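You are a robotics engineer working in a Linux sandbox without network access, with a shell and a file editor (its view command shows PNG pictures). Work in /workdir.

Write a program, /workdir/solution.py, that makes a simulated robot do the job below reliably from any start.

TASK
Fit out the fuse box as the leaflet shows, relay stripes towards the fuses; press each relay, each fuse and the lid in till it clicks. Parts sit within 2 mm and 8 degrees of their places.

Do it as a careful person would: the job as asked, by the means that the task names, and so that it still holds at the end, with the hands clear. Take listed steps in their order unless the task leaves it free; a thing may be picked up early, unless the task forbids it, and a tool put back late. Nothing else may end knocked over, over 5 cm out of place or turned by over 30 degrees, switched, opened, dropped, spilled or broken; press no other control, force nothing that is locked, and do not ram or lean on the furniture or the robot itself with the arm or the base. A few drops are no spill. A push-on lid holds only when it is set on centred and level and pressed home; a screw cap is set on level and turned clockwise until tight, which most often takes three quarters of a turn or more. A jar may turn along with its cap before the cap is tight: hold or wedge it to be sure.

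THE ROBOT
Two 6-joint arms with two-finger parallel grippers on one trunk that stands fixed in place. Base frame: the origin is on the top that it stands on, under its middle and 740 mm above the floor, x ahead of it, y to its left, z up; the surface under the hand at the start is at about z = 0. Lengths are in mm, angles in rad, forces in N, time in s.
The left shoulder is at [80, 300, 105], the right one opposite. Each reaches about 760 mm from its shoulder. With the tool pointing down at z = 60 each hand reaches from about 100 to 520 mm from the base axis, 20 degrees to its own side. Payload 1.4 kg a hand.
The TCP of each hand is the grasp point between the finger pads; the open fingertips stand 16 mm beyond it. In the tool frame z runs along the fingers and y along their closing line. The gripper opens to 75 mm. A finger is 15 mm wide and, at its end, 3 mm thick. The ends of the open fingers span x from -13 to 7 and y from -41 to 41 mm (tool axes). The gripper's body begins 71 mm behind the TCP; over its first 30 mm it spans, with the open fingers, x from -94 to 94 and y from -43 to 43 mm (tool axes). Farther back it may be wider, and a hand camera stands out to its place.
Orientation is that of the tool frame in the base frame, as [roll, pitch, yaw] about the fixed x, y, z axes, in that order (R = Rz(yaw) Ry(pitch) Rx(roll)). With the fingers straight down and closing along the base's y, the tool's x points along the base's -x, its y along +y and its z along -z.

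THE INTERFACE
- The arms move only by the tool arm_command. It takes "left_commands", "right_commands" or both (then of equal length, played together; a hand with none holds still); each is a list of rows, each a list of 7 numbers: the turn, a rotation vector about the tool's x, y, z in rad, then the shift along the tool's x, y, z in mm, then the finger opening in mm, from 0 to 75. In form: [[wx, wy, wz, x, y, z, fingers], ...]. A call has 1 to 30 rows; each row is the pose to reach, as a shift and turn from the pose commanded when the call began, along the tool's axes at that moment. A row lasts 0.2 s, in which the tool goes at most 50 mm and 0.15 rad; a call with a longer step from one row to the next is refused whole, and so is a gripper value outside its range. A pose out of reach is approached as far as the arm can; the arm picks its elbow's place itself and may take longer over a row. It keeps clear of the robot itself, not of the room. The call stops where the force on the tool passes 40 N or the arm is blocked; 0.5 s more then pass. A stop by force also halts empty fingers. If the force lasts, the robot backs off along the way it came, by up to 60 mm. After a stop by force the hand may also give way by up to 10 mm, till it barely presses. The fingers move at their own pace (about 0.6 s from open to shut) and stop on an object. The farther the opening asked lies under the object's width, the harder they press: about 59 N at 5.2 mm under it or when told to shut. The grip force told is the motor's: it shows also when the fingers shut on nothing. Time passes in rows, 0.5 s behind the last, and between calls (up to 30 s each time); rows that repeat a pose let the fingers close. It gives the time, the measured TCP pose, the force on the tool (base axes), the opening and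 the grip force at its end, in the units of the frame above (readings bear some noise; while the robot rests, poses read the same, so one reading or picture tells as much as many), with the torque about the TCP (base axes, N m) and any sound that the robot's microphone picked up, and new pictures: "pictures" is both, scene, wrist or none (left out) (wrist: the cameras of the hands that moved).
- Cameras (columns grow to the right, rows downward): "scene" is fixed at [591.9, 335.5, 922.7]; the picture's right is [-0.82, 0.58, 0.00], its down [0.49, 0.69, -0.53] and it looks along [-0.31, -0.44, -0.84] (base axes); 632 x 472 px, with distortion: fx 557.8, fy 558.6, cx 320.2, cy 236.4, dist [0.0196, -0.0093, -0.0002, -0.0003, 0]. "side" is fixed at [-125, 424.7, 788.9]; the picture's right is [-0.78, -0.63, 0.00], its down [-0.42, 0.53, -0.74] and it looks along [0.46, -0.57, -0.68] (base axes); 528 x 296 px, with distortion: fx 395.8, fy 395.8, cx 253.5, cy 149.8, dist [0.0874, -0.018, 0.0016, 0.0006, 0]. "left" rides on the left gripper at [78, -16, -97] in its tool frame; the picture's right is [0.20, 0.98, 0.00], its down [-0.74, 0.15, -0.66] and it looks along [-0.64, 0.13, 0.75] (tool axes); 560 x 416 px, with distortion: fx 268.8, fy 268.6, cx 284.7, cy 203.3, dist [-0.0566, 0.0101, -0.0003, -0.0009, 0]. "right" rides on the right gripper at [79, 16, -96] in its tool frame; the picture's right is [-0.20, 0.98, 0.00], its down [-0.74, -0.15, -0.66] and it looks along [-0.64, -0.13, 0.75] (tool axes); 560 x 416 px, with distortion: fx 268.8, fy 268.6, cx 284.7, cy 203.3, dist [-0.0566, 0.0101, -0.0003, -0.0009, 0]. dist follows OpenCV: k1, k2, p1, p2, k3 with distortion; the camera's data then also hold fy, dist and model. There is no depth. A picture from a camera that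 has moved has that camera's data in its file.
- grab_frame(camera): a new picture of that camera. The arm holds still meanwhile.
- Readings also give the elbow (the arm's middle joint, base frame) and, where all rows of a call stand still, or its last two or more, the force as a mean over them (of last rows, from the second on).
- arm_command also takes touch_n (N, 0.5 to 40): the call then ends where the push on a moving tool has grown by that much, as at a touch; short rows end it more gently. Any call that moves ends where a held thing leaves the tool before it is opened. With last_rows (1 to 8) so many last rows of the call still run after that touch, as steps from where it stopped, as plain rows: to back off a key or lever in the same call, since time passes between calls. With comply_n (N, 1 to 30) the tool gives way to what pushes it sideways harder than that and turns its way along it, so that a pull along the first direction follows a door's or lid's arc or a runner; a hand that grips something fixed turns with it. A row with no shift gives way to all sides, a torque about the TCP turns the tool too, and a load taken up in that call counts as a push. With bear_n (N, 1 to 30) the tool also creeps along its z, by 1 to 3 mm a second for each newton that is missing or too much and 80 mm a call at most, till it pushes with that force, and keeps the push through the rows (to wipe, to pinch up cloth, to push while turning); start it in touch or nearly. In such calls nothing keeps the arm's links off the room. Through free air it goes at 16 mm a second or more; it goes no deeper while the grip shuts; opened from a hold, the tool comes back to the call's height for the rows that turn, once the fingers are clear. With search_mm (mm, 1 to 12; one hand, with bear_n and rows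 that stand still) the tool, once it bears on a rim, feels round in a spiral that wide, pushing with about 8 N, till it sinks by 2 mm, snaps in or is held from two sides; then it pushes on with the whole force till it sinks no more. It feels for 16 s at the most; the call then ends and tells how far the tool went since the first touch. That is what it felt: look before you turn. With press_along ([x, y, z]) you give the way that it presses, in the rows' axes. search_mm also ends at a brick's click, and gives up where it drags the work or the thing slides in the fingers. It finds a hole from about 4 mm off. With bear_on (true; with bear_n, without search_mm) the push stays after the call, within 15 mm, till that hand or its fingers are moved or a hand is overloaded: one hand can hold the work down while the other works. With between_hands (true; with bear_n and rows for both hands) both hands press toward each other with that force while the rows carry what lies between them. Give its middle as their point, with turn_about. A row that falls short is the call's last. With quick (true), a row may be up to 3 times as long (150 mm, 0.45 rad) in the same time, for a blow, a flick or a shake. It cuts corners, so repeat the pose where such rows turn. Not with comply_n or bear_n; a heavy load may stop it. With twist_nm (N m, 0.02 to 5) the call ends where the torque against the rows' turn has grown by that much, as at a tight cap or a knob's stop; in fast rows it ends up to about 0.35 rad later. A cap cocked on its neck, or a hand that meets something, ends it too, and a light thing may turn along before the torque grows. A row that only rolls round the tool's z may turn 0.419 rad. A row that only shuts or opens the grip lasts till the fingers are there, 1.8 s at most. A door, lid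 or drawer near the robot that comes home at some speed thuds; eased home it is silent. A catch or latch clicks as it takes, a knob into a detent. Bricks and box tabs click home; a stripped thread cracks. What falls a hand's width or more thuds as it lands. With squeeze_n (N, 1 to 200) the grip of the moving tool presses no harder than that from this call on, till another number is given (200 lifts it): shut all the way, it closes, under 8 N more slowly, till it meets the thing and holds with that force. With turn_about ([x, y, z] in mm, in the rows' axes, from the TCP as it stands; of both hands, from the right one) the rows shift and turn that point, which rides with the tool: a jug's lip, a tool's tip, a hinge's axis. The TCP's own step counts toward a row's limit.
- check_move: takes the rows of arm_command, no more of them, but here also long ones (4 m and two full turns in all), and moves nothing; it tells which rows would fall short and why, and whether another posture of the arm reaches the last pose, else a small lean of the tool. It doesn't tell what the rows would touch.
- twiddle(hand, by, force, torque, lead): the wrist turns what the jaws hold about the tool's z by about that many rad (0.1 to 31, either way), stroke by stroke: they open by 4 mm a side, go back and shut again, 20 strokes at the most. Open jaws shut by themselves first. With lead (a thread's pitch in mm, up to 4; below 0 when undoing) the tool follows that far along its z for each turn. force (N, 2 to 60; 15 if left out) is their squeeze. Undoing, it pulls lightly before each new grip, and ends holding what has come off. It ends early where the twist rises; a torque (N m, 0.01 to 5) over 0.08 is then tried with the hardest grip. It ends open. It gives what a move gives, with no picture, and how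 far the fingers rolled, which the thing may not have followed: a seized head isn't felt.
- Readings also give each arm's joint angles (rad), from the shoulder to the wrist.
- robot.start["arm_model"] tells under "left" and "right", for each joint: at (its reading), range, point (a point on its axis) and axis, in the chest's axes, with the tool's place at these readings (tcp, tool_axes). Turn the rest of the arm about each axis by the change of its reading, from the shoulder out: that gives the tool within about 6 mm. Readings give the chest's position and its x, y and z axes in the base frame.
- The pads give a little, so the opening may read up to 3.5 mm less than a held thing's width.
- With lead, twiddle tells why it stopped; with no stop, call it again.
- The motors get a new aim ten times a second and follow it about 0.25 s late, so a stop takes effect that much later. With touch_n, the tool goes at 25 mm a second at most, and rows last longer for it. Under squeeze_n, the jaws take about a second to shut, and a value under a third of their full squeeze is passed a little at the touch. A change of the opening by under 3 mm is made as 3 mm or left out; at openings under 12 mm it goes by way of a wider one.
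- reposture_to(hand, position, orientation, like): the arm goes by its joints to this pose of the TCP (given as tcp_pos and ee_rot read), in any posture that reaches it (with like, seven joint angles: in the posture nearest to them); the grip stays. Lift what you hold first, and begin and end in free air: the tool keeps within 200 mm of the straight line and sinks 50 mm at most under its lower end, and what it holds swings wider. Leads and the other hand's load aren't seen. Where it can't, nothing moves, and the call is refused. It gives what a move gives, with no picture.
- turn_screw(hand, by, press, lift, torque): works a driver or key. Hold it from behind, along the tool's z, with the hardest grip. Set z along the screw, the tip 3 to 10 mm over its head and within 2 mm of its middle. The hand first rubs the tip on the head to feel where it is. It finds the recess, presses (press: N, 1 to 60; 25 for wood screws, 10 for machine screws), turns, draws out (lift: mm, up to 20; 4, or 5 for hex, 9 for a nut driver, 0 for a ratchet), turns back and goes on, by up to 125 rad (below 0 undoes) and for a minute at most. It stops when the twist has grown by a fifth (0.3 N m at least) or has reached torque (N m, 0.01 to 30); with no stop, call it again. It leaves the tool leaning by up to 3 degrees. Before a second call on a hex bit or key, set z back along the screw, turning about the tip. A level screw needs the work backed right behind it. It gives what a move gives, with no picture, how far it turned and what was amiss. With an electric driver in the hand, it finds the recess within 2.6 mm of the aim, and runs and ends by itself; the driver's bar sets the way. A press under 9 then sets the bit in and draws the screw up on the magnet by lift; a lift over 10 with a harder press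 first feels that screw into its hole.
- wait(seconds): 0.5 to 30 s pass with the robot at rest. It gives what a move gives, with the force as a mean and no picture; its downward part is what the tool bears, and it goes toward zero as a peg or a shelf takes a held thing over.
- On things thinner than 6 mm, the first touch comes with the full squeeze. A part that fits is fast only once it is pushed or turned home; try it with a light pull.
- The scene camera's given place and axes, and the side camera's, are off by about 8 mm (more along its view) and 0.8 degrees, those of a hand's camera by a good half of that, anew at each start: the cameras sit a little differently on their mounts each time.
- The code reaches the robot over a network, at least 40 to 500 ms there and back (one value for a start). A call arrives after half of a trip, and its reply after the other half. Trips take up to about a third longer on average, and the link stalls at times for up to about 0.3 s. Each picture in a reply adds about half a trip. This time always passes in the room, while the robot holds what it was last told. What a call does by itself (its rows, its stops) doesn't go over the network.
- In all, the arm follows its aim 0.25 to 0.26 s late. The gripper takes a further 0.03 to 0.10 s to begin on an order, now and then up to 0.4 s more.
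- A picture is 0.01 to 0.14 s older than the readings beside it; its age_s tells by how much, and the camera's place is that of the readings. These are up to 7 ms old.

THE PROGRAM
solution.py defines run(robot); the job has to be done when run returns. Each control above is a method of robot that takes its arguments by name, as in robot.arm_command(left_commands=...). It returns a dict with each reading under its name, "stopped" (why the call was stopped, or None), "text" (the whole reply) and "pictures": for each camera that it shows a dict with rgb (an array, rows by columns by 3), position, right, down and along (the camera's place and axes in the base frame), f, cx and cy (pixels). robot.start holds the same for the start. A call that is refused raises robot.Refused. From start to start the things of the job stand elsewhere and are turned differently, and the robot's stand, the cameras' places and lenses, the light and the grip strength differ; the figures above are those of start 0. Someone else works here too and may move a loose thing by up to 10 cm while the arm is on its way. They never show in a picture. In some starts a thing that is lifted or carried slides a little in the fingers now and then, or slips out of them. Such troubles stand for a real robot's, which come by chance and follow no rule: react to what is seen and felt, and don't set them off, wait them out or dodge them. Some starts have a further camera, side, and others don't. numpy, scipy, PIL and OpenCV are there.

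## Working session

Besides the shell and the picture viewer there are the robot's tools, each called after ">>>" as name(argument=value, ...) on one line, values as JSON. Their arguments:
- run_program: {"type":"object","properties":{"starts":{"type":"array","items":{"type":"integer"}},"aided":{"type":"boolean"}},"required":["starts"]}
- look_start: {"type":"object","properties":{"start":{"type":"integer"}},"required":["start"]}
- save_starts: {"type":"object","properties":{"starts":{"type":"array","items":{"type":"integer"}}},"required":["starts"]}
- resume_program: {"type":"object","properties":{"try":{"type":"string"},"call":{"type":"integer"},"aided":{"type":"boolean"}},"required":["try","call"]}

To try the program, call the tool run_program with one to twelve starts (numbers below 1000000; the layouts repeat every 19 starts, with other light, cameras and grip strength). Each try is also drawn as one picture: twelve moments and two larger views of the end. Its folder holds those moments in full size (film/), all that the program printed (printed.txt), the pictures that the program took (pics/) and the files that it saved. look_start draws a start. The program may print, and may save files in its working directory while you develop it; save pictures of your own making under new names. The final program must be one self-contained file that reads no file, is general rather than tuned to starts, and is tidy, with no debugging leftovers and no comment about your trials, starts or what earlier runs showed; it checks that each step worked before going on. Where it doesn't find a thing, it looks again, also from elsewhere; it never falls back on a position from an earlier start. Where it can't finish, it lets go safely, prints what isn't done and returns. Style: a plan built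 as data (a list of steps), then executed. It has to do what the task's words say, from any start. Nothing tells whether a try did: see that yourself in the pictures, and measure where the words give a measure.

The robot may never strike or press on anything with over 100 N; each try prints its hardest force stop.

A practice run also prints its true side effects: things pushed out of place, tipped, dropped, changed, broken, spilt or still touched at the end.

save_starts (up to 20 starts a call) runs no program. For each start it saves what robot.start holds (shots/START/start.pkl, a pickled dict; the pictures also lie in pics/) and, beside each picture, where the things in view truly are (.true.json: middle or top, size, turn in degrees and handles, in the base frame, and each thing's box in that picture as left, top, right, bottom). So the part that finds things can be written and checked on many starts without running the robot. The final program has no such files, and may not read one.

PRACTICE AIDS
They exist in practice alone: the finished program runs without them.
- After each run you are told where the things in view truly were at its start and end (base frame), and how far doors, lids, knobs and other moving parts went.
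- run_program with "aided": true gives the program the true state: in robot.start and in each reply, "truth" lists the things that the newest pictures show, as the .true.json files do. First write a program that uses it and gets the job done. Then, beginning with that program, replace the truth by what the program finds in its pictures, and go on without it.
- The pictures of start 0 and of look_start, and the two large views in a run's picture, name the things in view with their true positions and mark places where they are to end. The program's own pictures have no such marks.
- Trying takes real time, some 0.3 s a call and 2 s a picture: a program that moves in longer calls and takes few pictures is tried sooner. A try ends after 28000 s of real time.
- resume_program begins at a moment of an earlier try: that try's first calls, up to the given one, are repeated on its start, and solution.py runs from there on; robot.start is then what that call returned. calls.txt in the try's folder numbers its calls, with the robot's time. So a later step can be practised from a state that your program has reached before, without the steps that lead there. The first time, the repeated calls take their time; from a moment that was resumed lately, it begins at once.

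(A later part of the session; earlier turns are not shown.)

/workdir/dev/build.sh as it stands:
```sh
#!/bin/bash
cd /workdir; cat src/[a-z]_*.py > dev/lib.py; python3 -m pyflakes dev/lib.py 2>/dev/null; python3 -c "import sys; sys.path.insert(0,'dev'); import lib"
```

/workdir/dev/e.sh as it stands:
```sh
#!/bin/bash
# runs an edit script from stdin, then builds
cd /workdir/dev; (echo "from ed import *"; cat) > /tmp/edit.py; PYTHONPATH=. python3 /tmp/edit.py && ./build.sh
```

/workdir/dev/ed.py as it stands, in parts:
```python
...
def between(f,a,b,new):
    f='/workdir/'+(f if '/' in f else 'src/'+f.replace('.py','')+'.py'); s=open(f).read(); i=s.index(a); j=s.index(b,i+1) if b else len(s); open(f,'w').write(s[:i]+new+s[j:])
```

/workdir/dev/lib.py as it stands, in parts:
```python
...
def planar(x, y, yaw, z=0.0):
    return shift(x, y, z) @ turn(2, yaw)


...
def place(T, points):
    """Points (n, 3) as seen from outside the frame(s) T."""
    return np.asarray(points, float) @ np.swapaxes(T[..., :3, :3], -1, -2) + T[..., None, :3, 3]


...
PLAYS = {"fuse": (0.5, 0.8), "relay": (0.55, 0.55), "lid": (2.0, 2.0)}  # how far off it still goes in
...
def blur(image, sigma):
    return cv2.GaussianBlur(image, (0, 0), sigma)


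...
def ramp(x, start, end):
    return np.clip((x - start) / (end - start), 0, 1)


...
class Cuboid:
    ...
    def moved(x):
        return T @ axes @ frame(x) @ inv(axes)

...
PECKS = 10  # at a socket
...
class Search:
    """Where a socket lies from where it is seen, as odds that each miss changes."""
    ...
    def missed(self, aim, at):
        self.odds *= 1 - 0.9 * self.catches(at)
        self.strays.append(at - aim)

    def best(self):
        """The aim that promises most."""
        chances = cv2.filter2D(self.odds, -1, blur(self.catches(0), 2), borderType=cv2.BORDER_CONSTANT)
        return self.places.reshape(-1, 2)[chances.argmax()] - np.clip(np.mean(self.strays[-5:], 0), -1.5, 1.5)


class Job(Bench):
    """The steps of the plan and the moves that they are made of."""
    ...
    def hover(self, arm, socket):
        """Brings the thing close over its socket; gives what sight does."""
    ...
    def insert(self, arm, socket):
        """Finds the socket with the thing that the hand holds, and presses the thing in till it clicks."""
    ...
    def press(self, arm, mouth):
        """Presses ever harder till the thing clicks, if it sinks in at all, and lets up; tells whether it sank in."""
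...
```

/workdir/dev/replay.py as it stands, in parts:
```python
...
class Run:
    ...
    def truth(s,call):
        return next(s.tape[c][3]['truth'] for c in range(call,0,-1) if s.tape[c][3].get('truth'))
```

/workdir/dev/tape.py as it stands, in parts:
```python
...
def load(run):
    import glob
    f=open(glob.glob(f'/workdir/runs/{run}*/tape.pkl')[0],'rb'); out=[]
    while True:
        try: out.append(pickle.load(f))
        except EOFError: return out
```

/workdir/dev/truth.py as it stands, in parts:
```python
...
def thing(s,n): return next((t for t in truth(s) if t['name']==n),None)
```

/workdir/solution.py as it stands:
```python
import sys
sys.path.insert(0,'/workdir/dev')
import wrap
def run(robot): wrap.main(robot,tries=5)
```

```bash
cd /workdir; python3 - <<'E'
import re,pickle,numpy as np,sys
sys.path.insert(0,'dev')
from replay import *
np.set_printoptions(precision=1,suppress=True,linewidth=200)
for name,steps in (('041_start134',(5,6,7)),('041_start138',(1,)),('041_start130',(5,)),('041_start139',(12,)),('041_start141',(7,))):
    r=Run(name); step=0; out={}
    for l in r.log:
        m=re.search(r'=== STEP (\d+)',l)
        if m: step=int(m[1])
        if step not in steps: continue
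        if ' hover ' in l: out.setdefault(step,[]).append('|H')
        m=re.search(r'held (\w+) moved.*at \[([^\]]*)\] true (\w+ \w+)',l)
        if m: col=m[3]; at=np.array(m[2].split(),float)
        m=re.search(r'felt \[([^\]]*)\]',l)
        if m:
            c=int(l[:4]); T=[t for t in r.truth(c) if t['name']==col]; box=[t for t in r.truth(c) if t['name']=='fuse box']
            if not T or not box: continue
            t=min(T,key=lambda t:np.linalg.norm(np.array(t['centre'])-at)); f=np.array(m[1].split(),float)
            B=planar(*box[0]['centre'][:2],rad(box[0]['yaw']),50); S=B@(SOCKETS['relay'][step-1] if step<5 else SOCKETS['fuse'][step-5])
            p=place(inv(S),np.array([t['centre']]))[0]
            out[step].append(np.r_[f[:2],p[:2],(t['yaw']-box[0]['yaw']+90)%180-90,t['tilt']])
    for s,L in out.items():
        groups=[]
        for x in L:
            if isinstance(x,str): groups.append([])
            else: groups[-1].append(x)
        for g in groups:
            if g:
                g=np.array(g); print(name,s,len(g),'felt-true',(g[:,:2]-g[:,2:4]).mean(0),'sd',(g[:,:2]-g[:,2:4]).std(0),'yaw',g[:,4].mean().round(1),'tilt',g[:,5].mean().round(1),'true range',g[1:,2:4].min(0) if len(g)>1 else '',g[1:,2:4].max(0) if len(g)>1 else '')
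E
sed -n '/ 24[3-7] /p' runs/041_start138/log.txt | cut -c1-150 | head -20; grep -B8 -A3 "no free way" runs/041_start139/log.txt | cut -c1-150 | head -40;  grep -B6 "no place to look" runs/041_start139/log.txt | head -30 | cut -c1-120
```

```text
041_start134 5 11 felt-true [-1.  -2.2] sd [0.3 0.3] yaw 0.0 tilt 0.9 true range [0.3 1.1] [2.4 4.2]
041_start134 5 11 felt-true [-1.1 -2.4] sd [0.4 0.2] yaw 0.0 tilt 0.0 true range [-0.6  1. ] [2.2 4.2]
041_start134 5 1 felt-true [-0.1 -2.6] sd [0. 0.] yaw 0.0 tilt 2.0 true range  
041_start134 6 11 felt-true [ 0.6 -1.5] sd [0.5 1.4] yaw 0.0 tilt 1.4 true range [-2.1 -2.8] [0.5 4.1]
041_start134 6 10 felt-true [ 0.4 -1.9] sd [0.4 0.4] yaw 0.0 tilt 1.0 true range [-1.6  0.9] [0.6 2.9]
041_start134 7 11 felt-true [-1.1 -1.9] sd [0.3 0.3] yaw 0.0 tilt 0.2 true range [-0.4  0.6] [1.7 2.7]
041_start134 7 1 felt-true [-1.   2.7] sd [0. 0.] yaw 0.0 tilt 1.0 true range  
041_start138 1 11 felt-true [1.3 5.4] sd [0.3 2.2] yaw -0.7 tilt 0.0 true range [-1.8 -8.5] [-0.6 -1.3]
041_start138 1 11 felt-true [1.1 6.5] sd [0.4 0.3] yaw 0.0 tilt 0.2 true range [-2.8 -8.4] [-0.5 -6.4]
041_start138 1 1 felt-true [-0.6 -0.4] sd [0. 0.] yaw 0.0 tilt 0.0 true range  
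041_start138 1 3 felt-true [-0.9  0.5] sd [0.3 0.3] yaw -1.0 tilt 1.7 true range [1.2 0. ] [2.8 2.3]
041_start138 1 2 felt-true [0.4 0.2] sd [0.3 0.3] yaw 0.0 tilt 0.5 true range [ 0.3 -1.1] [ 0.3 -1.1]
041_start130 5 11 felt-true [-0.   1.5] sd [0.4 0.4] yaw 0.0 tilt 3.0 true range [-0.5 -3. ] [0.5 0. ]
041_start130 5 11 felt-true [-0.   1.3] sd [0.2 0.5] yaw 0.2 tilt 2.6 true range [-1.5 -2. ] [1.5 0. ]
041_start130 5 2 felt-true [-0.1  1. ] sd [0.2 0.3] yaw 0.0 tilt 2.5 true range [-1.5 -1. ] [-1.5 -1. ]
041_start139 12 11 felt-true [-0.6  1.5] sd [0.3 0.4] yaw 0.0 tilt 1.5 true range [-1.1 -3.1] [ 1.4 -0.5]
041_start139 12 3 felt-true [-0.1  1.3] sd [0.2 0.6] yaw 0.0 tilt 1.0 true range [ 0.1 -2.3] [ 0.4 -0.3]
041_start141 7 9 felt-true [ 0.3 -0.5] sd [0.2 0.3] yaw 0.0 tilt 1.3 true range [-2.6 -0.2] [0.4 2. ]
 243  470.5      held grey moved [-0.  -0.   0.   0.  -0.2  0. ] share 0.51 at [ 171.  -291.3   72.6] true grey relay [ 176. -295.   69.]
 243  470.5      felt [0.3 0.2 0. ] mouth moved [ 0.5 -0.3  0.1]
 244  472.1      at [ 0.3 -4.6 31.2] deg [-0.7 -0.1  0.1] F [-1.  -0.9 -2.3]
 245  473.3      at [ 0.5 -9.2 49.2] deg [-12.9  -1.7  -0. ] F [ 0.7  0.5 -1.1]
 245  473.3      TROUBLE the grey relay doesn't go in
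 245  473.3  recover
 247  475.5    lay_down right
 247  475.5      park left
 247  475.5      TROUBLE no free way
 247  475.5  recover
 816 1544.1      pick <red [ 37.2 136.8   4.3] z[0.7 0.7 0. ] fit1.00> <grip left w29 o43 ready1 s2.2>
 816 1544.1        park right
 820 1555.8        follow moved [ 1.1  0.   0.  -0.   3.  -0.1] <red [ 39.  134.7   4.3] z[0.7 0.7 0. ] fit1.00> true red fuse [ 34. 132.   4.]
 822 1559.4        follow moved [-0.4  0.  -0.  -0.   0.3  0.6] <red [ 39.7 134.9   4.3] z[0.7 0.7 0. ] fit1.00> true red fuse [ 34. 132.   4.]
 824 1566.7        shut left <red [ 39.7 134.9   4.3] z[0.7 0.7 0. ] fit1.00> [-100.7  -41.9 -100.7   31.9  127.1    4.3] 29.00
 827 1569.5        held red moved [ 0.  0.  0. -0.  0. -0.] share 0.56 at [ 39.6 136.7  59.4] true red fuse [ 35. 134.  59.]
 827 1569.5    hand_over [  0.    0.    0.  108.5 -27.    0. ]
 827 1569.5      offer [  0.    0.    0.  108.5 -27.    0. ]
 828 1570.7        TROUBLE no free way
 828 1570.7  recover
 829 1575.4    lay_down left
 829 1575.4      park right
 829 1575.4      TROUBLE no free way
 829 1575.4  recover
 830 1579.2    lay_down left
 830 1579.2      park right
   8    6.8          -> False
   8    6.8        face right (330 -430 30) (260 300) 35 ()
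  10   14.4        view_box right pic 64
  10   14.4          -> True
  10   14.4        -> pic
  10   14.4      face right [ 141.8 -163.8   50. ] (200 260) 45 ()
  10   14.4        TROUBLE no place to look from
--
  57  128.6    look_around left list14
  57  128.6      park right
  57  128.6      face left [265. 315.   0.] (250 300 350) 25
  59  132.9      face left [515. 125.   0.] (250 300 350) 25
  61  135.5      face left [545. 335.   0.] (250 300 350) 25
  63  137.8      face left [155. 255.   0.] (250 300 350) 25
  63  137.8        TROUBLE no place to look from
  63  137.8      face left [365. 125.   0.] (250 300 350) 25
  65  140.6      face left [ 65. 155.   0.] (250 300 350) 25
  65  140.6        TROUBLE no place to look from
  65  140.6      face left [215. 415.   0.] (250 300 350) 25
  68  143.7      face left [565.  25.   0.] (250 300 350) 25
  72  150.4      face left [155. 155.   0.] (250 300 350) 25
  75  153.2      face left [615. 235.   0.] (250 300 350) 25
  78  159.9      face left [135. 325.   0.] (250 300 350) 25
  78  159.9        TROUBLE no place to look from
--
  85  170.5      park left
  88  175.9      face right [ 295. -425.    0.] (250 300 350) 25
  91  180.0      face right [ 405. -315.    0.] (250 300 350) 25
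  93  182.2      face right [ 165. -445.    0.] (250 300 350) 25
  96  188.3      face right [ 475. -145.    0.] (250 300 350) 25
```

```bash
cd /workdir; cat > dev/t_search.py <<'E'
import sys; sys.path.insert(0,'/workdir/dev')
from lib import *
from multiprocessing import Pool
def trial(a):
    keep,tail,wide,bias,seed=a; r=np.random.default_rng(seed); ang=r.uniform(0,6.3); off=bias*np.array([np.cos(ang)*0.6,np.sin(ang)]); off*=bias/max(np.linalg.norm(off),1e-9)
    stray=r.normal(0,0.4,2); n=0
    for rnd in range(2):
        if rnd==0 or not keep:
            s=Search('fuse'); sq=(s.places**2).sum(-1); s.odds=np.exp(-sq/0.5)+tail*np.exp(-sq/wide)
        for _ in range(10):
            n+=1; aim=s.best(); at=aim+stray+r.normal(0,0.45,2)
            if (abs(at-off)<s.play).all() and r.random()<0.92: return n
            s.missed(aim,at+r.normal(0,0.25,2))
    return 99
if __name__=='__main__':
    with Pool(2) as p:
        for cfg in ((0,.04,3.5),(1,.04,3.5),(1,.05,5.5),(1,.08,6)):
            print(cfg,end=' ')
            for bias in (0.3,0.8,1.5,2.0,2.5):
                N=np.array(p.map(trial,[(*cfg,bias,k) for k in range(150)])); print('| %.1f: fail %2d%% n %.1f'%(bias,100*(N==99).mean(),np.minimum(N,20).mean()),end=' ')
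            print()
E
time OMP_NUM_THREADS=1 timeout 200 python3 dev/t_search.py
```

```text
(0, 0.04, 3.5) | 0.3: fail  0% n 2.4 | 0.8: fail  0% n 3.9 | 1.5: fail 20% n 11.3 | 2.0: fail 74% n 17.7 | 2.5: fail 94% n 19.6 
(1, 0.04, 3.5) | 0.3: fail  0% n 2.4 | 0.8: fail  1% n 4.1 | 1.5: fail 14% n 10.6 | 2.0: fail 40% n 16.0 | 2.5: fail 76% n 18.9 
(1, 0.05, 5.5) | 0.3: fail  0% n 2.4 | 0.8: fail  6% n 4.5 | 1.5: fail 18% n 10.7 | 2.0: fail 32% n 15.6 | 2.5: fail 66% n 18.7 
(1, 0.08, 6) | 0.3: fail  0% n 2.4 | 0.8: fail  8% n 4.5 | 1.5: fail 20% n 10.5 | 2.0: fail 26% n 15.0 | 2.5: fail 55% n 18.0 
real	0m18.874s
user	0m35.476s
sys	0m0.091s
```

```bash
cd /workdir; grep -n "def blur" -A4 src/*.py; dev/e.sh <<'E'
between('j_job','class Search:','class Job(Bench):','''class Search:
    """Where a socket lies from where it is seen, as odds that each peck changes."""

    def __init__(self, kind, last=None):
        self.places = np.stack(np.meshgrid(*[np.arange(-3.5, 3.51, 0.1)] * 2), -1)
        squares = (self.places ** 2).sum(-1)
        self.odds = np.exp(-squares / 0.5) + 0.04 * np.exp(-squares / 4)
        if last is not None:  # the errors of sight change little from one socket to the next
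            self.odds += 0.4 * blur(last.odds, 4) * self.odds.sum() / last.odds.sum()
        self.play = np.array(PLAYS[kind])
        self.strays = [np.zeros(2)] * 2  # of the hand, from its aims

    @property
    def stray(self):
        return np.clip(np.mean(self.strays[-5:], 0), -1.5, 1.5)

    def catches(self, at):
        """For each place of the socket, how likely the thing goes in when it comes down at a point."""
        return ramp(abs(self.places - at) - self.play, 0.3, -0.3).prod(-1)

    def missed(self, aim, at):
        self.odds *= 1 - 0.9 * self.catches(at)
        self.strays.append(at - aim)

    def hit(self, aim):
        self.odds *= blur(self.catches(aim + self.stray), 4) + 0.01

    def best(self):
        """The aim that promises most."""
        chances = cv2.filter2D(self.odds, -1, blur(self.catches(0), 2), borderType=cv2.BORDER_CONSTANT)
        return self.places.reshape(-1, 2)[chances.argmax()] - self.stray


''')
sub('j_job','''    lid_rest = None  # the frame from which the lid was taken
''','''    def __init__(self, robot):
        super().__init__(robot)
        self.lid_rest = None  # the frame from which the lid was taken
        self.searches = {}  # the last one for each kind of thing
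''')
sub('j_job','''        for _ in range(2):
            search, mouth = Search(thing.kind), self.hover(arm, socket)
''','''        search = self.searches[thing.kind] = Search(thing.kind, self.searches.get(thing.kind))
        for _ in range(2):
            mouth = self.hover(arm, socket)
''')
sub('j_job','''                if self.press(arm, mouth):
                    break
''','''                if self.press(arm, mouth):
                    search.hit(aim)
                    break
''')
sub('j_job','PECKS = 10  # at a socket','PECKS = 11  # at a socket, before the hand starts afresh')
sub('j_job','TRIES = 6 ','TRIES = 8 ')
E
cat > dev/t_search.py <<'E'
import sys; sys.path.insert(0,'/workdir/dev')
from lib import *
import lib_041
from multiprocessing import Pool
def trial(a):
    new,bias,own,seed=a; r=np.random.default_rng(seed); ang=r.uniform(0,6.3); B=np.array([np.cos(ang)*0.6,np.sin(ang)]); B*=bias/np.linalg.norm(B)
    s=None; out=[]
    for k in range(5):
        off=B+r.normal(0,own,2); stray=r.normal(0,0.4,2); n=0; done=False
        if new: s=Search('fuse',s)
        for rnd in range(2):
            if not new: s=lib_041.Search('fuse')
            for _ in range(PECKS if new else 10):
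                n+=1; aim=s.best(); at=aim+stray+r.normal(0,0.45,2)
                if (abs(at-off)<s.play).all() and r.random()<0.92:
                    done=True
                    if new: s.hit(aim)
                    break
                s.missed(aim,at+r.normal(0,0.25,2))
            if done: break
        out.append((n,not done))
    return out
if __name__=='__main__':
    with Pool(2) as p:
        for new in (0,1):
            print(new,end=' ')
            for bias,own in ((0.01,.4),(0.01,.9),(0.6,.4),(1.5,.4),(2.0,.4),(2.5,.4)):
                N=np.array(p.map(trial,[(new,bias,own,k) for k in range(100)])); print('| %.1f/%.1f: fail %2d%% n %.1f'%(bias,own,100*N[...,1].mean(),N[...,0].mean()),end=' ')
            print()
E
time OMP_NUM_THREADS=1 timeout 250 python3 dev/t_search.py
```

```text
src/c_sight.py:127:def blur(image, sigma):
src/c_sight.py-128-    return cv2.GaussianBlur(image, (0, 0), sigma)
src/c_sight.py-129-
src/c_sight.py-130-
src/c_sight.py-131-def profiles(image, at, normals, reach):
0 | 0.0/0.4: fail  0% n 2.8 | 0.0/0.9: fail 17% n 7.5 | 0.6/0.4: fail  2% n 4.1 | 1.5/0.4: fail 32% n 11.9 | 2.0/0.4: fail 66% n 16.3 | 2.5/0.4: fail 87% n 18.9 
1 | 0.0/0.4: fail  0% n 2.8 | 0.0/0.9: fail  9% n 7.5 | 0.6/0.4: fail  0% n 3.9 | 1.5/0.4: fail 10% n 9.1 | 2.0/0.4: fail 21% n 11.7 | 2.5/0.4: fail 32% n 14.4 
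real	0m32.801s
user	1m2.859s
sys	0m0.098s
```

```bash
cd /workdir; cp dev/lib.py solution.py; cp dev/lib.py dev/lib_042.py; awk 'length>120' solution.py; grep -n -i -E "open\(|pickle|truth|trial|debug|imwrite|/workdir|start [0-9]" solution.py; grep -n "print(" solution.py | grep -v "_print\|def "; python3 - <<'E'
import pickle,glob,solution
class R:
    start=pickle.load(open(sorted(glob.glob('shots/*/start.pkl'))[0],'rb')); Refused=Exception
j=solution.Job(R()); print(j.searches,j.lid_rest,len(solution.PLAN))
s=solution.Search('lid'); s.hit(s.best()); print(solution.Search('lid',s).best())
E
sed -n '/def insert/,/def bear/p' solution.py
```

```text
2444:            print(f"{name}: {trouble}")
2453:            print("Not done:", "; ".join(name for name, _, _ in PLAN[done:-1]))
2455:    print("All relays, all fuses and the lid have clicked home.")
{} None 15
[3.10862447e-15 3.10862447e-15]
    def insert(self, arm, socket):
        """Finds the socket with the thing that the hand holds, and presses the thing in till it clicks."""
        thing, self.clicked = arm.load, False
        search = self.searches[thing.kind] = Search(thing.kind, self.searches.get(thing.kind))
        for _ in range(2):
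            mouth = self.hover(arm, socket)
            if thing.kind != "lid":
                mouth = self.first_touch(arm, socket, mouth)
            for _ in range(PECKS):
                aim = search.best()
                self.peck(arm, mouth, aim)
                if self.press(arm, mouth):
                    search.hit(aim)
                    break
                mouth = self.feel(arm, socket)
                search.missed(aim, (inv(mouth) @ arm.tool @ thing.T)[:2, 3])
            for _ in range(2):
                if not self.clicked and self.height(arm, mouth) < -5:  # it is jammed, and a fresh grip frees it
                    self.grip(arm, arm.opening + 8)
                    self.grip(arm, 0)
                    self.press(arm, mouth)
            if self.clicked:
                return
            self.rise(arm, 45)
        raise Trouble(f"the {thing} doesn't go in")

    def bear(self, arm, mouth, force):
```

>>> run_program(starts=[142,143,144,145,146,147,148,149,150,151,152,153])

```text
start 142: the program ran to its end; ended at 1806 s after 935 calls; force stops 0; side effects: none; picture: runs/042_start142/film.png
truly, at the start (base frame, mm): fuse box middle [316.0, -101.0, 25.0], turned -178.0 degrees; red fuse middle [142.0, 222.0, 4.0], turned 68.0 degrees; yellow fuse middle [331.0, 27.0, 4.0], turned -6.0 degrees; green fuse middle [571.0, 125.0, 4.0], turned -61.0 degrees; blue fuse middle [408.0, 18.0, 4.0], turned 6.0 degrees; yellow fuse middle [112.0, -34.0, 4.0], turned -128.0 degrees; orange fuse middle [324.0, 162.0, 24.0], turned 90.0 degrees; green fuse middle [324.0, 117.0, 24.0], turned 90.0 degrees; red fuse middle [524.0, 285.0, 4.0], turned -119.0 degrees; grey relay middle [387.0, 172.0, 28.0], turned 90.0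 degrees; white relay middle [387.0, 108.0, 28.0], turned 90.0 degrees; grey relay middle [171.0, 68.0, 14.0], turned 44.0 degrees; teal relay middle [292.0, 23.0, 14.0], turned -87.0 degrees; clear lid middle [320.0, -457.0, 40.0], turned -51.0 degrees; fuse and relay board middle [354.0, 140.0, 10.0], turned -90.0 degrees; lid board middle [320.0, -453.0, 5.0], turned -92.0 degrees
truly, at the end (base frame, mm): fuse box middle [316.0, -101.0, 25.0], turned -178.0 degrees; red fuse middle [207.0, -79.0, 55.0], turned -178.0 degrees; yellow fuse middle [299.0, -75.0, 55.0], turned 2.0 degrees; green fuse middle [238.0, -77.0, 55.0], turned -178.0 degrees; blue fuse middle [330.0, -74.0, 55.0], turned 2.0 degrees; yellow fuse middle [392.0, -71.0, 55.0], turned -178.0 degrees; orange fuse middle [268.0, -76.0, 55.0], turned -178.0 degrees; green fuse middle [361.0, -73.0, 55.0], turned 2.0 degrees; red fuse middle [423.0, -70.0, 54.0], turned -178.0 degrees; grey relay middle [286.0, -132.0, 58.0], turned 2.0 degrees; white relay middle [348.0, -130.0, 58.0], turned 2.0 degrees; grey relay middle [410.0, -127.0, 58.0], turned 2.0 degrees; teal relay middle [224.0, -135.0, 58.0], turned 3.0 degrees; clear lid middle [316.0, -101.0, 71.0], turned 2.0 degrees; lid board middle [320.0, -453.0, 5.0], turned -92.0 degrees; red plug middle [257.0, 472.0, 8.0], turned 0.0 degrees
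All relays, all fuses and the lid have clicked home.

start 143: the program ran to its end; ended at 1597 s after 823 calls; force stops 0; side effects: none; picture: runs/042_start143/film.png
truly, at the start (base frame, mm): fuse box middle [310.0, -140.0, 25.0], turned -90.0 degrees; red fuse middle [510.0, 111.0, 4.0], turned -101.0 degrees; yellow fuse middle [65.0, 141.0, 4.0], turned -64.0 degrees; green fuse middle [457.0, -70.0, 4.0], turned 12.0 degrees; blue fuse middle [352.0, 274.0, 4.0], turned 158.0 degrees; yellow fuse middle [83.0, -5.0, 4.0], turned 64.0 degrees; orange fuse middle [324.0, 162.0, 24.0], turned 90.0 degrees; green fuse middle [324.0, 117.0, 24.0], turned 90.0 degrees; red fuse middle [200.0, 11.0, 4.0], turned -3.0 degrees; grey relay middle [387.0, 172.0, 28.0], turned 90.0 degrees; white relay middle [387.0, 108.0, 28.0], turned 90.0 degrees; grey relay middle [504.0, 237.0, 14.0], turned 65.0 degrees; teal relay middle [452.0, 254.0, 14.0], turned -44.0 degrees; clear lid middle [319.0, -465.0, 40.0], turned -52.0 degrees; lid board middle [330.0, -427.0, 5.0], turned -80.0 degrees; fuse and relay board middle [354.0, 140.0, 10.0], turned -90.0 degrees
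truly, at the end (base frame, mm): fuse box middle [310.0, -140.0, 25.0], turned -90.0 degrees; red fuse middle [283.0, -249.0, 55.0], turned -90.0 degrees; yellow fuse middle [283.0, -63.0, 55.0], turned 90.0 degrees; green fuse middle [283.0, -218.0, 54.0], turned -90.0 degrees; blue fuse middle [283.0, -125.0, 55.0], turned 90.0 degrees; yellow fuse middle [283.0, -156.0, 55.0], turned -90.0 degrees; orange fuse middle [283.0, -187.0, 55.0], turned 90.0 degrees; green fuse middle [283.0, -94.0, 54.0], turned -90.0 degrees; red fuse middle [283.0, -32.0, 55.0], turned 90.0 degrees; grey relay middle [340.0, -171.0, 58.0], turned 90.0 degrees; white relay middle [340.0, -109.0, 58.0], turned 90.0 degrees; grey relay middle [340.0, -47.0, 58.0], turned 89.0 degrees; teal relay middle [340.0, -233.0, 58.0], turned 90.0 degrees; clear lid middle [310.0, -140.0, 71.0], turned 90.0 degrees; lid board middle [330.0, -427.0, 5.0], turned -80.0 degrees; red plug middle [257.0, 472.0, 8.0], turned 0.0 degrees
All relays, all fuses and the lid have clicked home.

start 144: the program ran to its end; ended at 366 s after 154 calls; force stops 0; side effects: none; picture: runs/042_start144/film.png
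truly, at the start (base frame, mm): fuse box middle [308.0, -114.0, 25.0], turned -27.0 degrees; red fuse middle [611.0, 184.0, 4.0], turned 97.0 degrees; yellow fuse middle [202.0, 65.0, 4.0], turned 82.0 degrees; green fuse middle [466.0, 317.0, 4.0], turned 92.0 degrees; blue fuse middle [92.0, 142.0, 4.0], turned -8.0 degrees; yellow fuse middle [566.0, 238.0, 4.0], turned -168.0 degrees; orange fuse middle [324.0, 162.0, 24.0], turned 90.0 degrees; green fuse middle [324.0, 117.0, 24.0], turned 90.0 degrees; red fuse middle [415.0, 293.0, 4.0], turned -111.0 degrees; grey relay middle [387.0, 172.0, 28.0], turned 90.0 degrees; white relay middle [387.0, 108.0, 28.0], turned 90.0 degrees; grey relay middle [496.0, 159.0, 14.0], turned -80.0 degrees; teal relay middle [530.0, 104.0, 14.0], turned -51.0 degrees; clear lid middle [321.0, -425.0, 40.0], turned 135.0 degrees; lid board middle [354.0, -424.0, 5.0], turned -80.0 degrees; fuse and relay board middle [354.0, 140.0, 10.0], turned -90.0 degrees
truly, at the end (base frame, mm): fuse box middle [308.0, -114.0, 25.0], turned -27.0 degrees; red fuse middle [611.0, 184.0, 4.0], turned 97.0 degrees; yellow fuse middle [202.0, 65.0, 4.0], turned 82.0 degrees; green fuse middle [466.0, 317.0, 4.0], turned 92.0 degrees; blue fuse middle [92.0, 142.0, 4.0], turned -8.0 degrees; yellow fuse middle [566.0, 238.0, 4.0], turned -168.0 degrees; orange fuse middle [324.0, 162.0, 24.0], turned 90.0 degrees; green fuse middle [324.0, 117.0, 24.0], turned 90.0 degrees; red fuse middle [415.0, 293.0, 4.0], turned -111.0 degrees; grey relay middle [387.0, 172.0, 28.0], turned 90.0 degrees; white relay middle [387.0, 108.0, 28.0], turned 90.0 degrees; grey relay middle [496.0, 159.0, 14.0], turned -80.0 degrees; teal relay middle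 [530.0, 104.0, 14.0], turned -51.0 degrees; clear lid middle [321.0, -425.0, 40.0], turned 135.0 degrees; lid board middle [354.0, -424.0, 5.0], turned -80.0 degrees; red plug middle [257.0, 472.0, 8.0], turned 0.0 degrees
relay 1, grey: the fingers met something above the grey relay
relay 1, grey: the fingers met something above the grey relay
relay 1, grey: the fingers met something above the grey relay
relay 1, grey: the fingers met something above the grey relay
relay 1, grey: the fingers met something above the grey relay
relay 1, grey: the fingers met something above the grey relay
relay 1, grey: the fingers met something above the grey relay
relay 1, grey: the fingers met something above the grey relay
Not done: relay 1, grey; relay 2, white; relay 3, grey; relay 4, teal; fuse 1, red; fuse 2, yellow; fuse 3, green; fuse 4, blue; fuse 5, yellow; fuse 6, orange; fuse 7, green; fuse 8, red; lid

start 145: the program ran to its end; ended at 1662 s after 825 calls; force stops 0; side effects: none; picture: runs/042_start145/film.png
truly, at the start (base frame, mm): fuse box middle [288.0, -168.0, 25.0], turned -163.0 degrees; red fuse middle [457.0, 280.0, 4.0], turned -51.0 degrees; yellow fuse middle [255.0, -15.0, 4.0], turned -142.0 degrees; green fuse middle [387.0, 284.0, 4.0], turned -154.0 degrees; blue fuse middle [390.0, 10.0, 4.0], turned -112.0 degrees; yellow fuse middle [323.0, 1.0, 4.0], turned 24.0 degrees; orange fuse middle [324.0, 162.0, 24.0], turned 90.0 degrees; green fuse middle [324.0, 117.0, 24.0], turned 90.0 degrees; red fuse middle [146.0, -9.0, 4.0], turned 135.0 degrees; grey relay middle [387.0, 172.0, 28.0], turned 90.0 degrees; white relay middle [387.0, 108.0, 28.0], turned 90.0 degrees; grey relay middle [514.0, 107.0, 14.0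], turned 55.0 degrees; teal relay middle [259.0, 301.0, 14.0], turned -170.0 degrees; clear lid middle [319.0, -451.0, 40.0], turned 50.0 degrees; lid board middle [360.0, -424.0, 5.0], turned -94.0 degrees; fuse and relay board middle [354.0, 140.0, 10.0], turned -90.0 degrees
truly, at the end (base frame, mm): fuse box middle [288.0, -168.0, 25.0], turned -163.0 degrees; red fuse middle [384.0, -111.0, 55.0], turned -163.0 degrees; yellow fuse middle [355.0, -120.0, 55.0], turned 17.0 degrees; green fuse middle [325.0, -129.0, 55.0], turned -163.0 degrees; blue fuse middle [295.0, -138.0, 54.0], turned 17.0 degrees; yellow fuse middle [265.0, -147.0, 55.0], turned -163.0 degrees; orange fuse middle [236.0, -156.0, 55.0], turned 17.0 degrees; green fuse middle [206.0, -164.0, 55.0], turned 17.0 degrees; red fuse middle [176.0, -173.0, 55.0], turned 17.0 degrees; grey relay middle [386.0, -170.0, 58.0], turned 17.0 degrees; white relay middle [326.0, -188.0, 58.0], turned 17.0 degrees; grey relay middle [267.0, -206.0, 58.0], turned 17.0 degrees; teal relay middle [207.0, -223.0, 58.0], turned 17.0 degrees; clear lid middle [288.0, -168.0, 71.0], turned 17.0 degrees; lid board middle [360.0, -424.0, 5.0], turned -94.0 degrees; red plug middle [257.0, 472.0, 8.0], turned 0.0 degrees
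fuse 1, red: the red fuse is no longer where it was
All relays, all fuses and the lid have clicked home.

start 146: the program ran to its end; ended at 3111 s after 1570 calls; force stops 0; side effects: none; picture: runs/042_start146/film.png
truly, at the start (base frame, mm): fuse box middle [341.0, -75.0, 25.0], turned -90.0 degrees; red fuse middle [128.0, 5.0, 4.0], turned -54.0 degrees; yellow fuse middle [233.0, -159.0, 4.0], turned 40.0 degrees; green fuse middle [222.0, -85.0, 4.0], turned -40.0 degrees; blue fuse middle [190.0, 105.0, 4.0], turned 126.0 degrees; yellow fuse middle [146.0, 286.0, 4.0], turned -162.0 degrees; orange fuse middle [324.0, 212.0, 24.0], turned 90.0 degrees; green fuse middle [324.0, 167.0, 24.0], turned 90.0 degrees; red fuse middle [412.0, 384.0, 4.0], turned -64.0 degrees; grey relay middle [387.0, 222.0, 28.0], turned 90.0 degrees; white relay middle [387.0, 158.0, 28.0], turned 90.0 degrees; grey relay middle [500.0, 188.0, 14.0], turned -172.0 degrees; teal relay middle [288.0, 331.0, 14.0], turned 154.0 degrees; clear lid middle [351.0, -390.0, 40.0], turned 13.0 degrees; fuse and relay board middle [354.0, 190.0, 10.0], turned -90.0 degrees; lid board middle [346.0, -413.0, 5.0], turned -74.0 degrees
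truly, at the end (base frame, mm): fuse box middle [341.0, -75.0, 25.0], turned -90.0 degrees; red fuse middle [128.0, 5.0, 4.0], turned -54.0 degrees; yellow fuse middle [313.0, 2.0, 55.0], turned 90.0 degrees; green fuse middle [313.0, -29.0, 55.0], turned -90.0 degrees; blue fuse middle [314.0, -60.0, 55.0], turned 90.0 degrees; yellow fuse middle [146.0, 286.0, 4.0], turned -162.0 degrees; orange fuse middle [324.0, 213.0, 24.0], turned 90.0 degrees; green fuse middle [324.0, 167.0, 24.0], turned 90.0 degrees; red fuse middle [313.0, 33.0, 55.0], turned -90.0 degrees; grey relay middle [371.0, -106.0, 58.0], turned 90.0 degrees; white relay middle [371.0, -44.0, 58.0], turned 89.0 degrees; grey relay middle [370.0, 18.0, 58.0], turned 90.0 degrees; teal relay middle [372.0, -168.0, 58.0], turned 90.0 degrees; clear lid middle [351.0, -390.0, 40.0], turned 13.0 degrees; lid board middle [346.0, -413.0, 5.0], turned -74.0 degrees; red plug middle [257.0, 522.0, 8.0], turned 0.0 degrees
fuse 5, yellow: no yellow fuse is to be seen
fuse 5, yellow: no yellow fuse is to be seen
fuse 5, yellow: no yellow fuse is to be seen
fuse 5, yellow: no yellow fuse is to be seen
fuse 5, yellow: no yellow fuse is to be seen
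fuse 5, yellow: no yellow fuse is to be seen
fuse 5, yellow: no yellow fuse is to be seen
fuse 5, yellow: no yellow fuse is to be seen
Not done: fuse 5, yellow; fuse 6, orange; fuse 7, green; fuse 8, red; lid

start 147: the program ran to its end; ended at 1630 s after 844 calls; force stops 0; side effects: none; picture: runs/042_start147/film.png
truly, at the start (base frame, mm): fuse box middle [336.0, -155.0, 25.0], turned 14.0 degrees; red fuse middle [272.0, -13.0, 4.0], turned -162.0 degrees; yellow fuse middle [434.0, 282.0, 4.0], turned -75.0 degrees; green fuse middle [500.0, 158.0, 4.0], turned 89.0 degrees; blue fuse middle [158.0, 223.0, 4.0], turned -116.0 degrees; yellow fuse middle [587.0, 231.0, 4.0], turned -125.0 degrees; orange fuse middle [314.0, 160.0, 24.0], turned 89.0 degrees; green fuse middle [314.0, 115.0, 24.0], turned 89.0 degrees; red fuse middle [315.0, 288.0, 4.0], turned -171.0 degrees; grey relay middle [377.0, 169.0, 28.0], turned 89.0 degrees; white relay middle [377.0, 105.0, 28.0], turned 89.0 degrees; grey relay middle [547.0, 126.0, 14.0], turned -60.0 degrees; teal relay middle [448.0, -8.0, 14.0], turned -159.0 degrees; clear lid middle [382.0, -424.0, 40.0], turned 70.0 degrees; lid board middle [312.0, -390.0, 5.0], turned -98.0 degrees; fuse and relay board middle [344.0, 138.0, 10.0], turned -91.0 degrees
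truly, at the end (base frame, mm): fuse box middle [336.0, -155.0, 25.0], turned 14.0 degrees; red fuse middle [237.0, -207.0, 55.0], turned 14.0 degrees; yellow fuse middle [267.0, -200.0, 55.0], turned 14.0 degrees; green fuse middle [297.0, -192.0, 54.0], turned 14.0 degrees; blue fuse middle [327.0, -185.0, 55.0], turned 14.0 degrees; yellow fuse middle [357.0, -178.0, 55.0], turned 14.0 degrees; orange fuse middle [388.0, -170.0, 54.0], turned 14.0 degrees; green fuse middle [418.0, -163.0, 55.0], turned 14.0 degrees; red fuse middle [448.0, -156.0, 54.0], turned -166.0 degrees; grey relay middle [239.0, -148.0, 58.0], turned -166.0 degrees; white relay middle [299.0, -133.0, 58.0], turned -166.0 degrees; grey relay middle [359.0, -119.0, 58.0], turned -166.0 degrees; teal relay middle [419.0, -104.0, 58.0], turned -166.0 degrees; clear lid middle [336.0, -155.0, 71.0], turned -166.0 degrees; red plug middle [257.0, 472.0, 8.0], turned 0.0 degrees; red plug middle [292.0, 507.0, 8.0], turned 0.0 degrees
All relays, all fuses and the lid have clicked home.

start 148: the program ran to its end; ended at 1626 s after 815 calls; force stops 0; side effects: none; picture: runs/042_start148/film.png
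truly, at the start (base frame, mm): fuse box middle [281.0, -98.0, 25.0], turned -6.0 degrees; red fuse middle [550.0, 258.0, 4.0], turned 85.0 degrees; yellow fuse middle [98.0, 65.0, 4.0], turned -78.0 degrees; green fuse middle [126.0, 215.0, 4.0], turned 121.0 degrees; blue fuse middle [277.0, 357.0, 4.0], turned 147.0 degrees; yellow fuse middle [288.0, 17.0, 4.0], turned 125.0 degrees; orange fuse middle [324.0, 162.0, 24.0], turned 90.0 degrees; green fuse middle [324.0, 117.0, 24.0], turned 90.0 degrees; red fuse middle [276.0, 302.0, 4.0], turned 12.0 degrees; grey relay middle [387.0, 172.0, 28.0], turned 90.0 degrees; white relay middle [387.0, 108.0, 28.0], turned 90.0 degrees; grey relay middle [498.0, 83.0, 14.0], turned 101.0 degrees; teal relay middle [417.0, 266.0, 14.0], turned -18.0 degrees; clear lid middle [334.0, -430.0, 40.0], turned 65.0 degrees; fuse and relay board middle [354.0, 140.0, 10.0], turned -90.0 degrees; lid board middle [377.0, -462.0, 5.0], turned -91.0 degrees
truly, at the end (base frame, mm): fuse box middle [281.0, -98.0, 25.0], turned -6.0 degrees; red fuse middle [386.0, -136.0, 54.0], turned 174.0 degrees; yellow fuse middle [294.0, -127.0, 54.0], turned -6.0 degrees; green fuse middle [355.0, -133.0, 55.0], turned -6.0 degrees; blue fuse middle [263.0, -124.0, 55.0], turned -6.0 degrees; yellow fuse middle [201.0, -117.0, 55.0], turned -6.0 degrees; orange fuse middle [325.0, -130.0, 55.0], turned -6.0 degrees; green fuse middle [232.0, -120.0, 55.0], turned 174.0 degrees; red fuse middle [170.0, -114.0, 55.0], turned 174.0 degrees; grey relay middle [192.0, -59.0, 58.0], turned 174.0 degrees; white relay middle [253.0, -65.0, 58.0], turned 174.0 degrees; grey relay middle [315.0, -71.0, 58.0], turned 174.0 degrees; teal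 relay middle [377.0, -78.0, 58.0], turned 174.0 degrees; clear lid middle [281.0, -98.0, 71.0], turned -6.0 degrees; red plug middle [257.0, 472.0, 8.0], turned 0.0 degrees; red plug middle [292.0, 507.0, 8.0], turned 0.0 degrees
All relays, all fuses and the lid have clicked home.

start 149: the program ran to its end; ended at 1623 s after 836 calls; force stops 0; side effects: none; picture: runs/042_start149/film.png
truly, at the start (base frame, mm): fuse box middle [260.0, -40.0, 25.0], turned -90.0 degrees; red fuse middle [77.0, 61.0, 4.0], turned -56.0 degrees; yellow fuse middle [351.0, 395.0, 4.0], turned 61.0 degrees; green fuse middle [408.0, 17.0, 4.0], turned -21.0 degrees; blue fuse middle [138.0, 50.0, 4.0], turned -106.0 degrees; yellow fuse middle [460.0, 279.0, 4.0], turned 50.0 degrees; orange fuse middle [274.0, 262.0, 24.0], turned 90.0 degrees; green fuse middle [274.0, 217.0, 24.0], turned 90.0 degrees; red fuse middle [402.0, -97.0, 4.0], turned -31.0 degrees; grey relay middle [337.0, 272.0, 28.0], turned 90.0 degrees; white relay middle [337.0, 208.0, 28.0], turned 90.0 degrees; grey relay middle [467.0, 229.0, 14.0], turned -12.0 degrees; teal relay middle [454.0, 331.0, 14.0], turned -16.0 degrees; clear lid middle [271.0, -337.0, 40.0], turned -5.0 degrees; fuse and relay board middle [304.0, 240.0, 10.0], turned -90.0 degrees; lid board middle [271.0, -337.0, 5.0], turned -95.0 degrees
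truly, at the end (base frame, mm): fuse box middle [260.0, -40.0, 25.0], turned -90.0 degrees; red fuse middle [233.0, -149.0, 55.0], turned 90.0 degrees; yellow fuse middle [233.0, -56.0, 55.0], turned 90.0 degrees; green fuse middle [233.0, -118.0, 55.0], turned 90.0 degrees; blue fuse middle [233.0, -25.0, 54.0], turned 90.0 degrees; yellow fuse middle [233.0, 37.0, 55.0], turned 90.0 degrees; orange fuse middle [233.0, -87.0, 54.0], turned 90.0 degrees; green fuse middle [233.0, 6.0, 55.0], turned -90.0 degrees; red fuse middle [233.0, 68.0, 54.0], turned -90.0 degrees; grey relay middle [290.0, 53.0, 58.0], turned 90.0 degrees; white relay middle [290.0, -9.0, 58.0], turned 90.0 degrees; grey relay middle [290.0, -71.0, 58.0], turned 90.0 degrees; teal relay middle [290.0, -133.0, 58.0], turned 90.0 degrees; clear lid middle [260.0, -40.0, 71.0], turned 90.0 degrees; lid board middle [271.0, -337.0, 5.0], turned -95.0 degrees; red plug middle [207.0, 572.0, 8.0], turned 0.0 degrees
All relays, all fuses and the lid have clicked home.

start 150: the program ran to its end; ended at 1674 s after 805 calls; force stops 0; side effects: none; picture: runs/042_start150/film.png
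truly, at the start (base frame, mm): fuse box middle [347.0, -121.0, 25.0], turned -163.0 degrees; red fuse middle [262.0, 76.0, 4.0], turned 97.0 degrees; yellow fuse middle [444.0, 46.0, 4.0], turned 100.0 degrees; green fuse middle [118.0, 28.0, 4.0], turned 48.0 degrees; blue fuse middle [554.0, 182.0, 4.0], turned 135.0 degrees; yellow fuse middle [426.0, 353.0, 4.0], turned 15.0 degrees; orange fuse middle [324.0, 213.0, 24.0], turned 90.0 degrees; green fuse middle [324.0, 168.0, 24.0], turned 90.0 degrees; red fuse middle [307.0, 20.0, 4.0], turned -94.0 degrees; grey relay middle [387.0, 222.0, 28.0], turned 90.0 degrees; white relay middle [387.0, 158.0, 28.0], turned 90.0 degrees; grey relay middle [532.0, 264.0, 14.0], turned 134.0 degrees; teal relay middle [217.0, 124.0, 14.0], turned 94.0 degrees; clear lid middle [339.0, -408.0, 40.0], turned -95.0 degrees; lid board middle [345.0, -362.0, 5.0], turned -95.0 degrees; fuse and relay board middle [355.0, 190.0, 10.0], turned -90.0 degrees
truly, at the end (base frame, mm): fuse box middle [347.0, -121.0, 25.0], turned -163.0 degrees; red fuse middle [235.0, -126.0, 55.0], turned -163.0 degrees; yellow fuse middle [324.0, -100.0, 55.0], turned -163.0 degrees; green fuse middle [384.0, -82.0, 54.0], turned -163.0 degrees; blue fuse middle [354.0, -91.0, 55.0], turned -163.0 degrees; yellow fuse middle [414.0, -73.0, 55.0], turned 17.0 degrees; orange fuse middle [295.0, -109.0, 55.0], turned 17.0 degrees; green fuse middle [265.0, -118.0, 55.0], turned 17.0 degrees; red fuse middle [443.0, -64.0, 55.0], turned 17.0 degrees; grey relay middle [326.0, -159.0, 58.0], turned 17.0 degrees; white relay middle [385.0, -141.0, 58.0], turned 16.0 degrees; grey relay middle [445.0, -123.0, 58.0], turned 17.0 degrees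; teal relay middle [266.0, -176.0, 58.0], turned 17.0 degrees; clear lid middle [347.0, -121.0, 71.0], turned 17.0 degrees; lid board middle [345.0, -362.0, 5.0], turned -95.0 degrees; red plug middle [257.0, 522.0, 8.0], turned 0.0 degrees
All relays, all fuses and the lid have clicked home.

start 151: the program ran to its end; ended at 1680 s after 795 calls; force stops 0; side effects: none; picture: runs/042_start151/film.png
truly, at the start (base frame, mm): fuse box middle [270.0, -60.0, 25.0], turned -40.0 degrees; red fuse middle [188.0, 407.0, 4.0], turned -156.0 degrees; yellow fuse middle [585.0, 248.0, 4.0], turned 152.0 degrees; green fuse middle [463.0, 39.0, 4.0], turned 66.0 degrees; blue fuse middle [261.0, 391.0, 4.0], turned -135.0 degrees; yellow fuse middle [412.0, 364.0, 4.0], turned -53.0 degrees; orange fuse middle [324.0, 262.0, 24.0], turned 90.0 degrees; green fuse middle [324.0, 217.0, 24.0], turned 90.0 degrees; red fuse middle [480.0, 106.0, 4.0], turned -81.0 degrees; grey relay middle [387.0, 272.0, 28.0], turned 90.0 degrees; white relay middle [387.0, 208.0, 28.0], turned 90.0 degrees; grey relay middle [394.0, 119.0, 14.0], turned 173.0 degrees; teal relay middle [497.0, 322.0, 14.0], turned 84.0 degrees; clear lid middle [311.0, -355.0, 40.0], turned 155.0 degrees; lid board middle [355.0, -308.0, 5.0], turned -88.0 degrees; fuse and relay board middle [354.0, 240.0, 10.0], turned -90.0 degrees
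truly, at the end (base frame, mm): fuse box middle [270.0, -60.0, 25.0], turned -40.0 degrees; red fuse middle [336.0, -150.0, 55.0], turned 140.0 degrees; yellow fuse middle [264.0, -91.0, 55.0], turned 140.0 degrees; green fuse middle [217.0, -51.0, 55.0], turned 140.0 degrees; blue fuse middle [241.0, -71.0, 55.0], turned 140.0 degrees; yellow fuse middle [193.0, -31.0, 55.0], turned 140.0 degrees; orange fuse middle [288.0, -111.0, 55.0], turned 140.0 degrees; green fuse middle [312.0, -131.0, 55.0], turned 140.0 degrees; red fuse middle [169.0, -11.0, 55.0], turned 140.0 degrees; grey relay middle [218.0, 23.0, 58.0], turned 140.0 degrees; white relay middle [266.0, -17.0, 58.0], turned 140.0 degrees; grey relay middle [313.0, -57.0, 58.0], turned 140.0 degrees; teal relay middle [360.0, -97.0, 58.0], turned 140.0 degrees; clear lid middle [270.0, -60.0, 71.0], turned 140.0 degrees; lid board middle [355.0, -308.0, 5.0], turned -88.0 degrees; red plug middle [257.0, 572.0, 8.0], turned 0.0 degrees
All relays, all fuses and the lid have clicked home.

start 152: the program ran to its end; ended at 1827 s after 879 calls; force stops 0; side effects: none; picture: runs/042_start152/film.png
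truly, at the start (base frame, mm): fuse box middle [310.0, -190.0, 25.0], turned -90.0 degrees; red fuse middle [410.0, -51.0, 4.0], turned 2.0 degrees; yellow fuse middle [129.0, -90.0, 4.0], turned -120.0 degrees; green fuse middle [501.0, 72.0, 4.0], turned 76.0 degrees; blue fuse middle [202.0, -164.0, 4.0], turned 39.0 degrees; yellow fuse middle [358.0, 224.0, 4.0], turned -18.0 degrees; orange fuse middle [324.0, 112.0, 24.0], turned 90.0 degrees; green fuse middle [324.0, 67.0, 24.0], turned 90.0 degrees; red fuse middle [466.0, -32.0, 4.0], turned -165.0 degrees; grey relay middle [387.0, 122.0, 28.0], turned 90.0 degrees; white relay middle [387.0, 58.0, 28.0], turned 90.0 degrees; grey relay middle [449.0, -119.0, 14.0], turned -157.0 degrees; teal relay middle [282.0, 202.0, 14.0], turned 19.0 degrees; clear lid middle [309.0, -490.0, 40.0], turned 156.0 degrees; lid board middle [356.0, -443.0, 5.0], turned -90.0 degrees; black plug middle [327.0, 467.0, 8.0], turned 0.0 degrees
truly, at the end (base frame, mm): fuse box middle [310.0, -190.0, 25.0], turned -90.0 degrees; red fuse middle [283.0, -82.0, 55.0], turned 90.0 degrees; yellow fuse middle [283.0, -206.0, 55.0], turned -90.0 degrees; green fuse middle [283.0, -268.0, 54.0], turned 90.0 degrees; blue fuse middle [283.0, -175.0, 55.0], turned 90.0 degrees; yellow fuse middle [283.0, -113.0, 55.0], turned 90.0 degrees; orange fuse middle [283.0, -237.0, 55.0], turned 90.0 degrees; green fuse middle [283.0, -144.0, 55.0], turned 90.0 degrees; red fuse middle [283.0, -299.0, 55.0], turned -90.0 degrees; grey relay middle [340.0, -97.0, 58.0], turned 90.0 degrees; white relay middle [340.0, -159.0, 58.0], turned 90.0 degrees; grey relay middle [340.0, -221.0, 58.0], turned 90.0 degrees; teal relay middle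 [340.0, -283.0, 58.0], turned 90.0 degrees; clear lid middle [310.0, -190.0, 71.0], turned -90.0 degrees; lid board middle [356.0, -443.0, 5.0], turned -90.0 degrees; red plug middle [292.0, 457.0, 8.0], turned 0.0 degrees
All relays, all fuses and the lid have clicked home.

start 153: the program ran to its end; ended at 1550 s after 820 calls; force stops 0; side effects: none; picture: runs/042_start153/film.png
truly, at the start (base frame, mm): fuse box middle [356.0, -124.0, 25.0], turned -174.0 degrees; red fuse middle [120.0, 232.0, 4.0], turned 155.0 degrees; yellow fuse middle [407.0, 27.0, 4.0], turned -86.0 degrees; green fuse middle [531.0, 89.0, 4.0], turned 135.0 degrees; blue fuse middle [214.0, 167.0, 4.0], turned 96.0 degrees; yellow fuse middle [187.0, 36.0, 4.0], turned 97.0 degrees; orange fuse middle [324.0, 163.0, 24.0], turned 90.0 degrees; green fuse middle [324.0, 118.0, 24.0], turned 90.0 degrees; red fuse middle [445.0, 295.0, 4.0], turned -106.0 degrees; grey relay middle [387.0, 172.0, 28.0], turned 90.0 degrees; white relay middle [387.0, 108.0, 28.0], turned 90.0 degrees; grey relay middle [517.0, 205.0, 14.0], turned -123.0 degrees; teal relay middle [338.0, 296.0, 14.0], turned -61.0 degrees; clear lid middle [309.0, -408.0, 40.0], turned 153.0 degrees; lid board middle [306.0, -383.0, 5.0], turned -102.0 degrees; fuse and relay board middle [355.0, 140.0, 10.0], turned -90.0 degrees
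truly, at the end (base frame, mm): fuse box middle [356.0, -124.0, 25.0], turned -174.0 degrees; red fuse middle [245.0, -108.0, 55.0], turned 6.0 degrees; yellow fuse middle [338.0, -99.0, 54.0], turned 6.0 degrees; green fuse middle [399.0, -92.0, 54.0], turned -174.0 degrees; blue fuse middle [369.0, -96.0, 54.0], turned -174.0 degrees; yellow fuse middle [430.0, -89.0, 55.0], turned -174.0 degrees; orange fuse middle [307.0, -102.0, 54.0], turned 6.0 degrees; green fuse middle [276.0, -105.0, 55.0], turned 6.0 degrees; red fuse middle [461.0, -86.0, 55.0], turned 6.0 degrees; grey relay middle [328.0, -157.0, 58.0], turned 6.0 degrees; white relay middle [390.0, -151.0, 58.0], turned 6.0 degrees; grey relay middle [452.0, -144.0, 58.0], turned 6.0 degrees; teal relay middle [267.0, -163.0, 58.0], turned 6.0 degrees; clear lid middle [356.0, -124.0, 71.0], turned -174.0 degrees; red plug middle [257.0, 472.0, 8.0], turned 0.0 degrees; lid board middle [306.0, -383.0, 5.0], turned -102.0 degrees
All relays, all fuses and the lid have clicked home.
```

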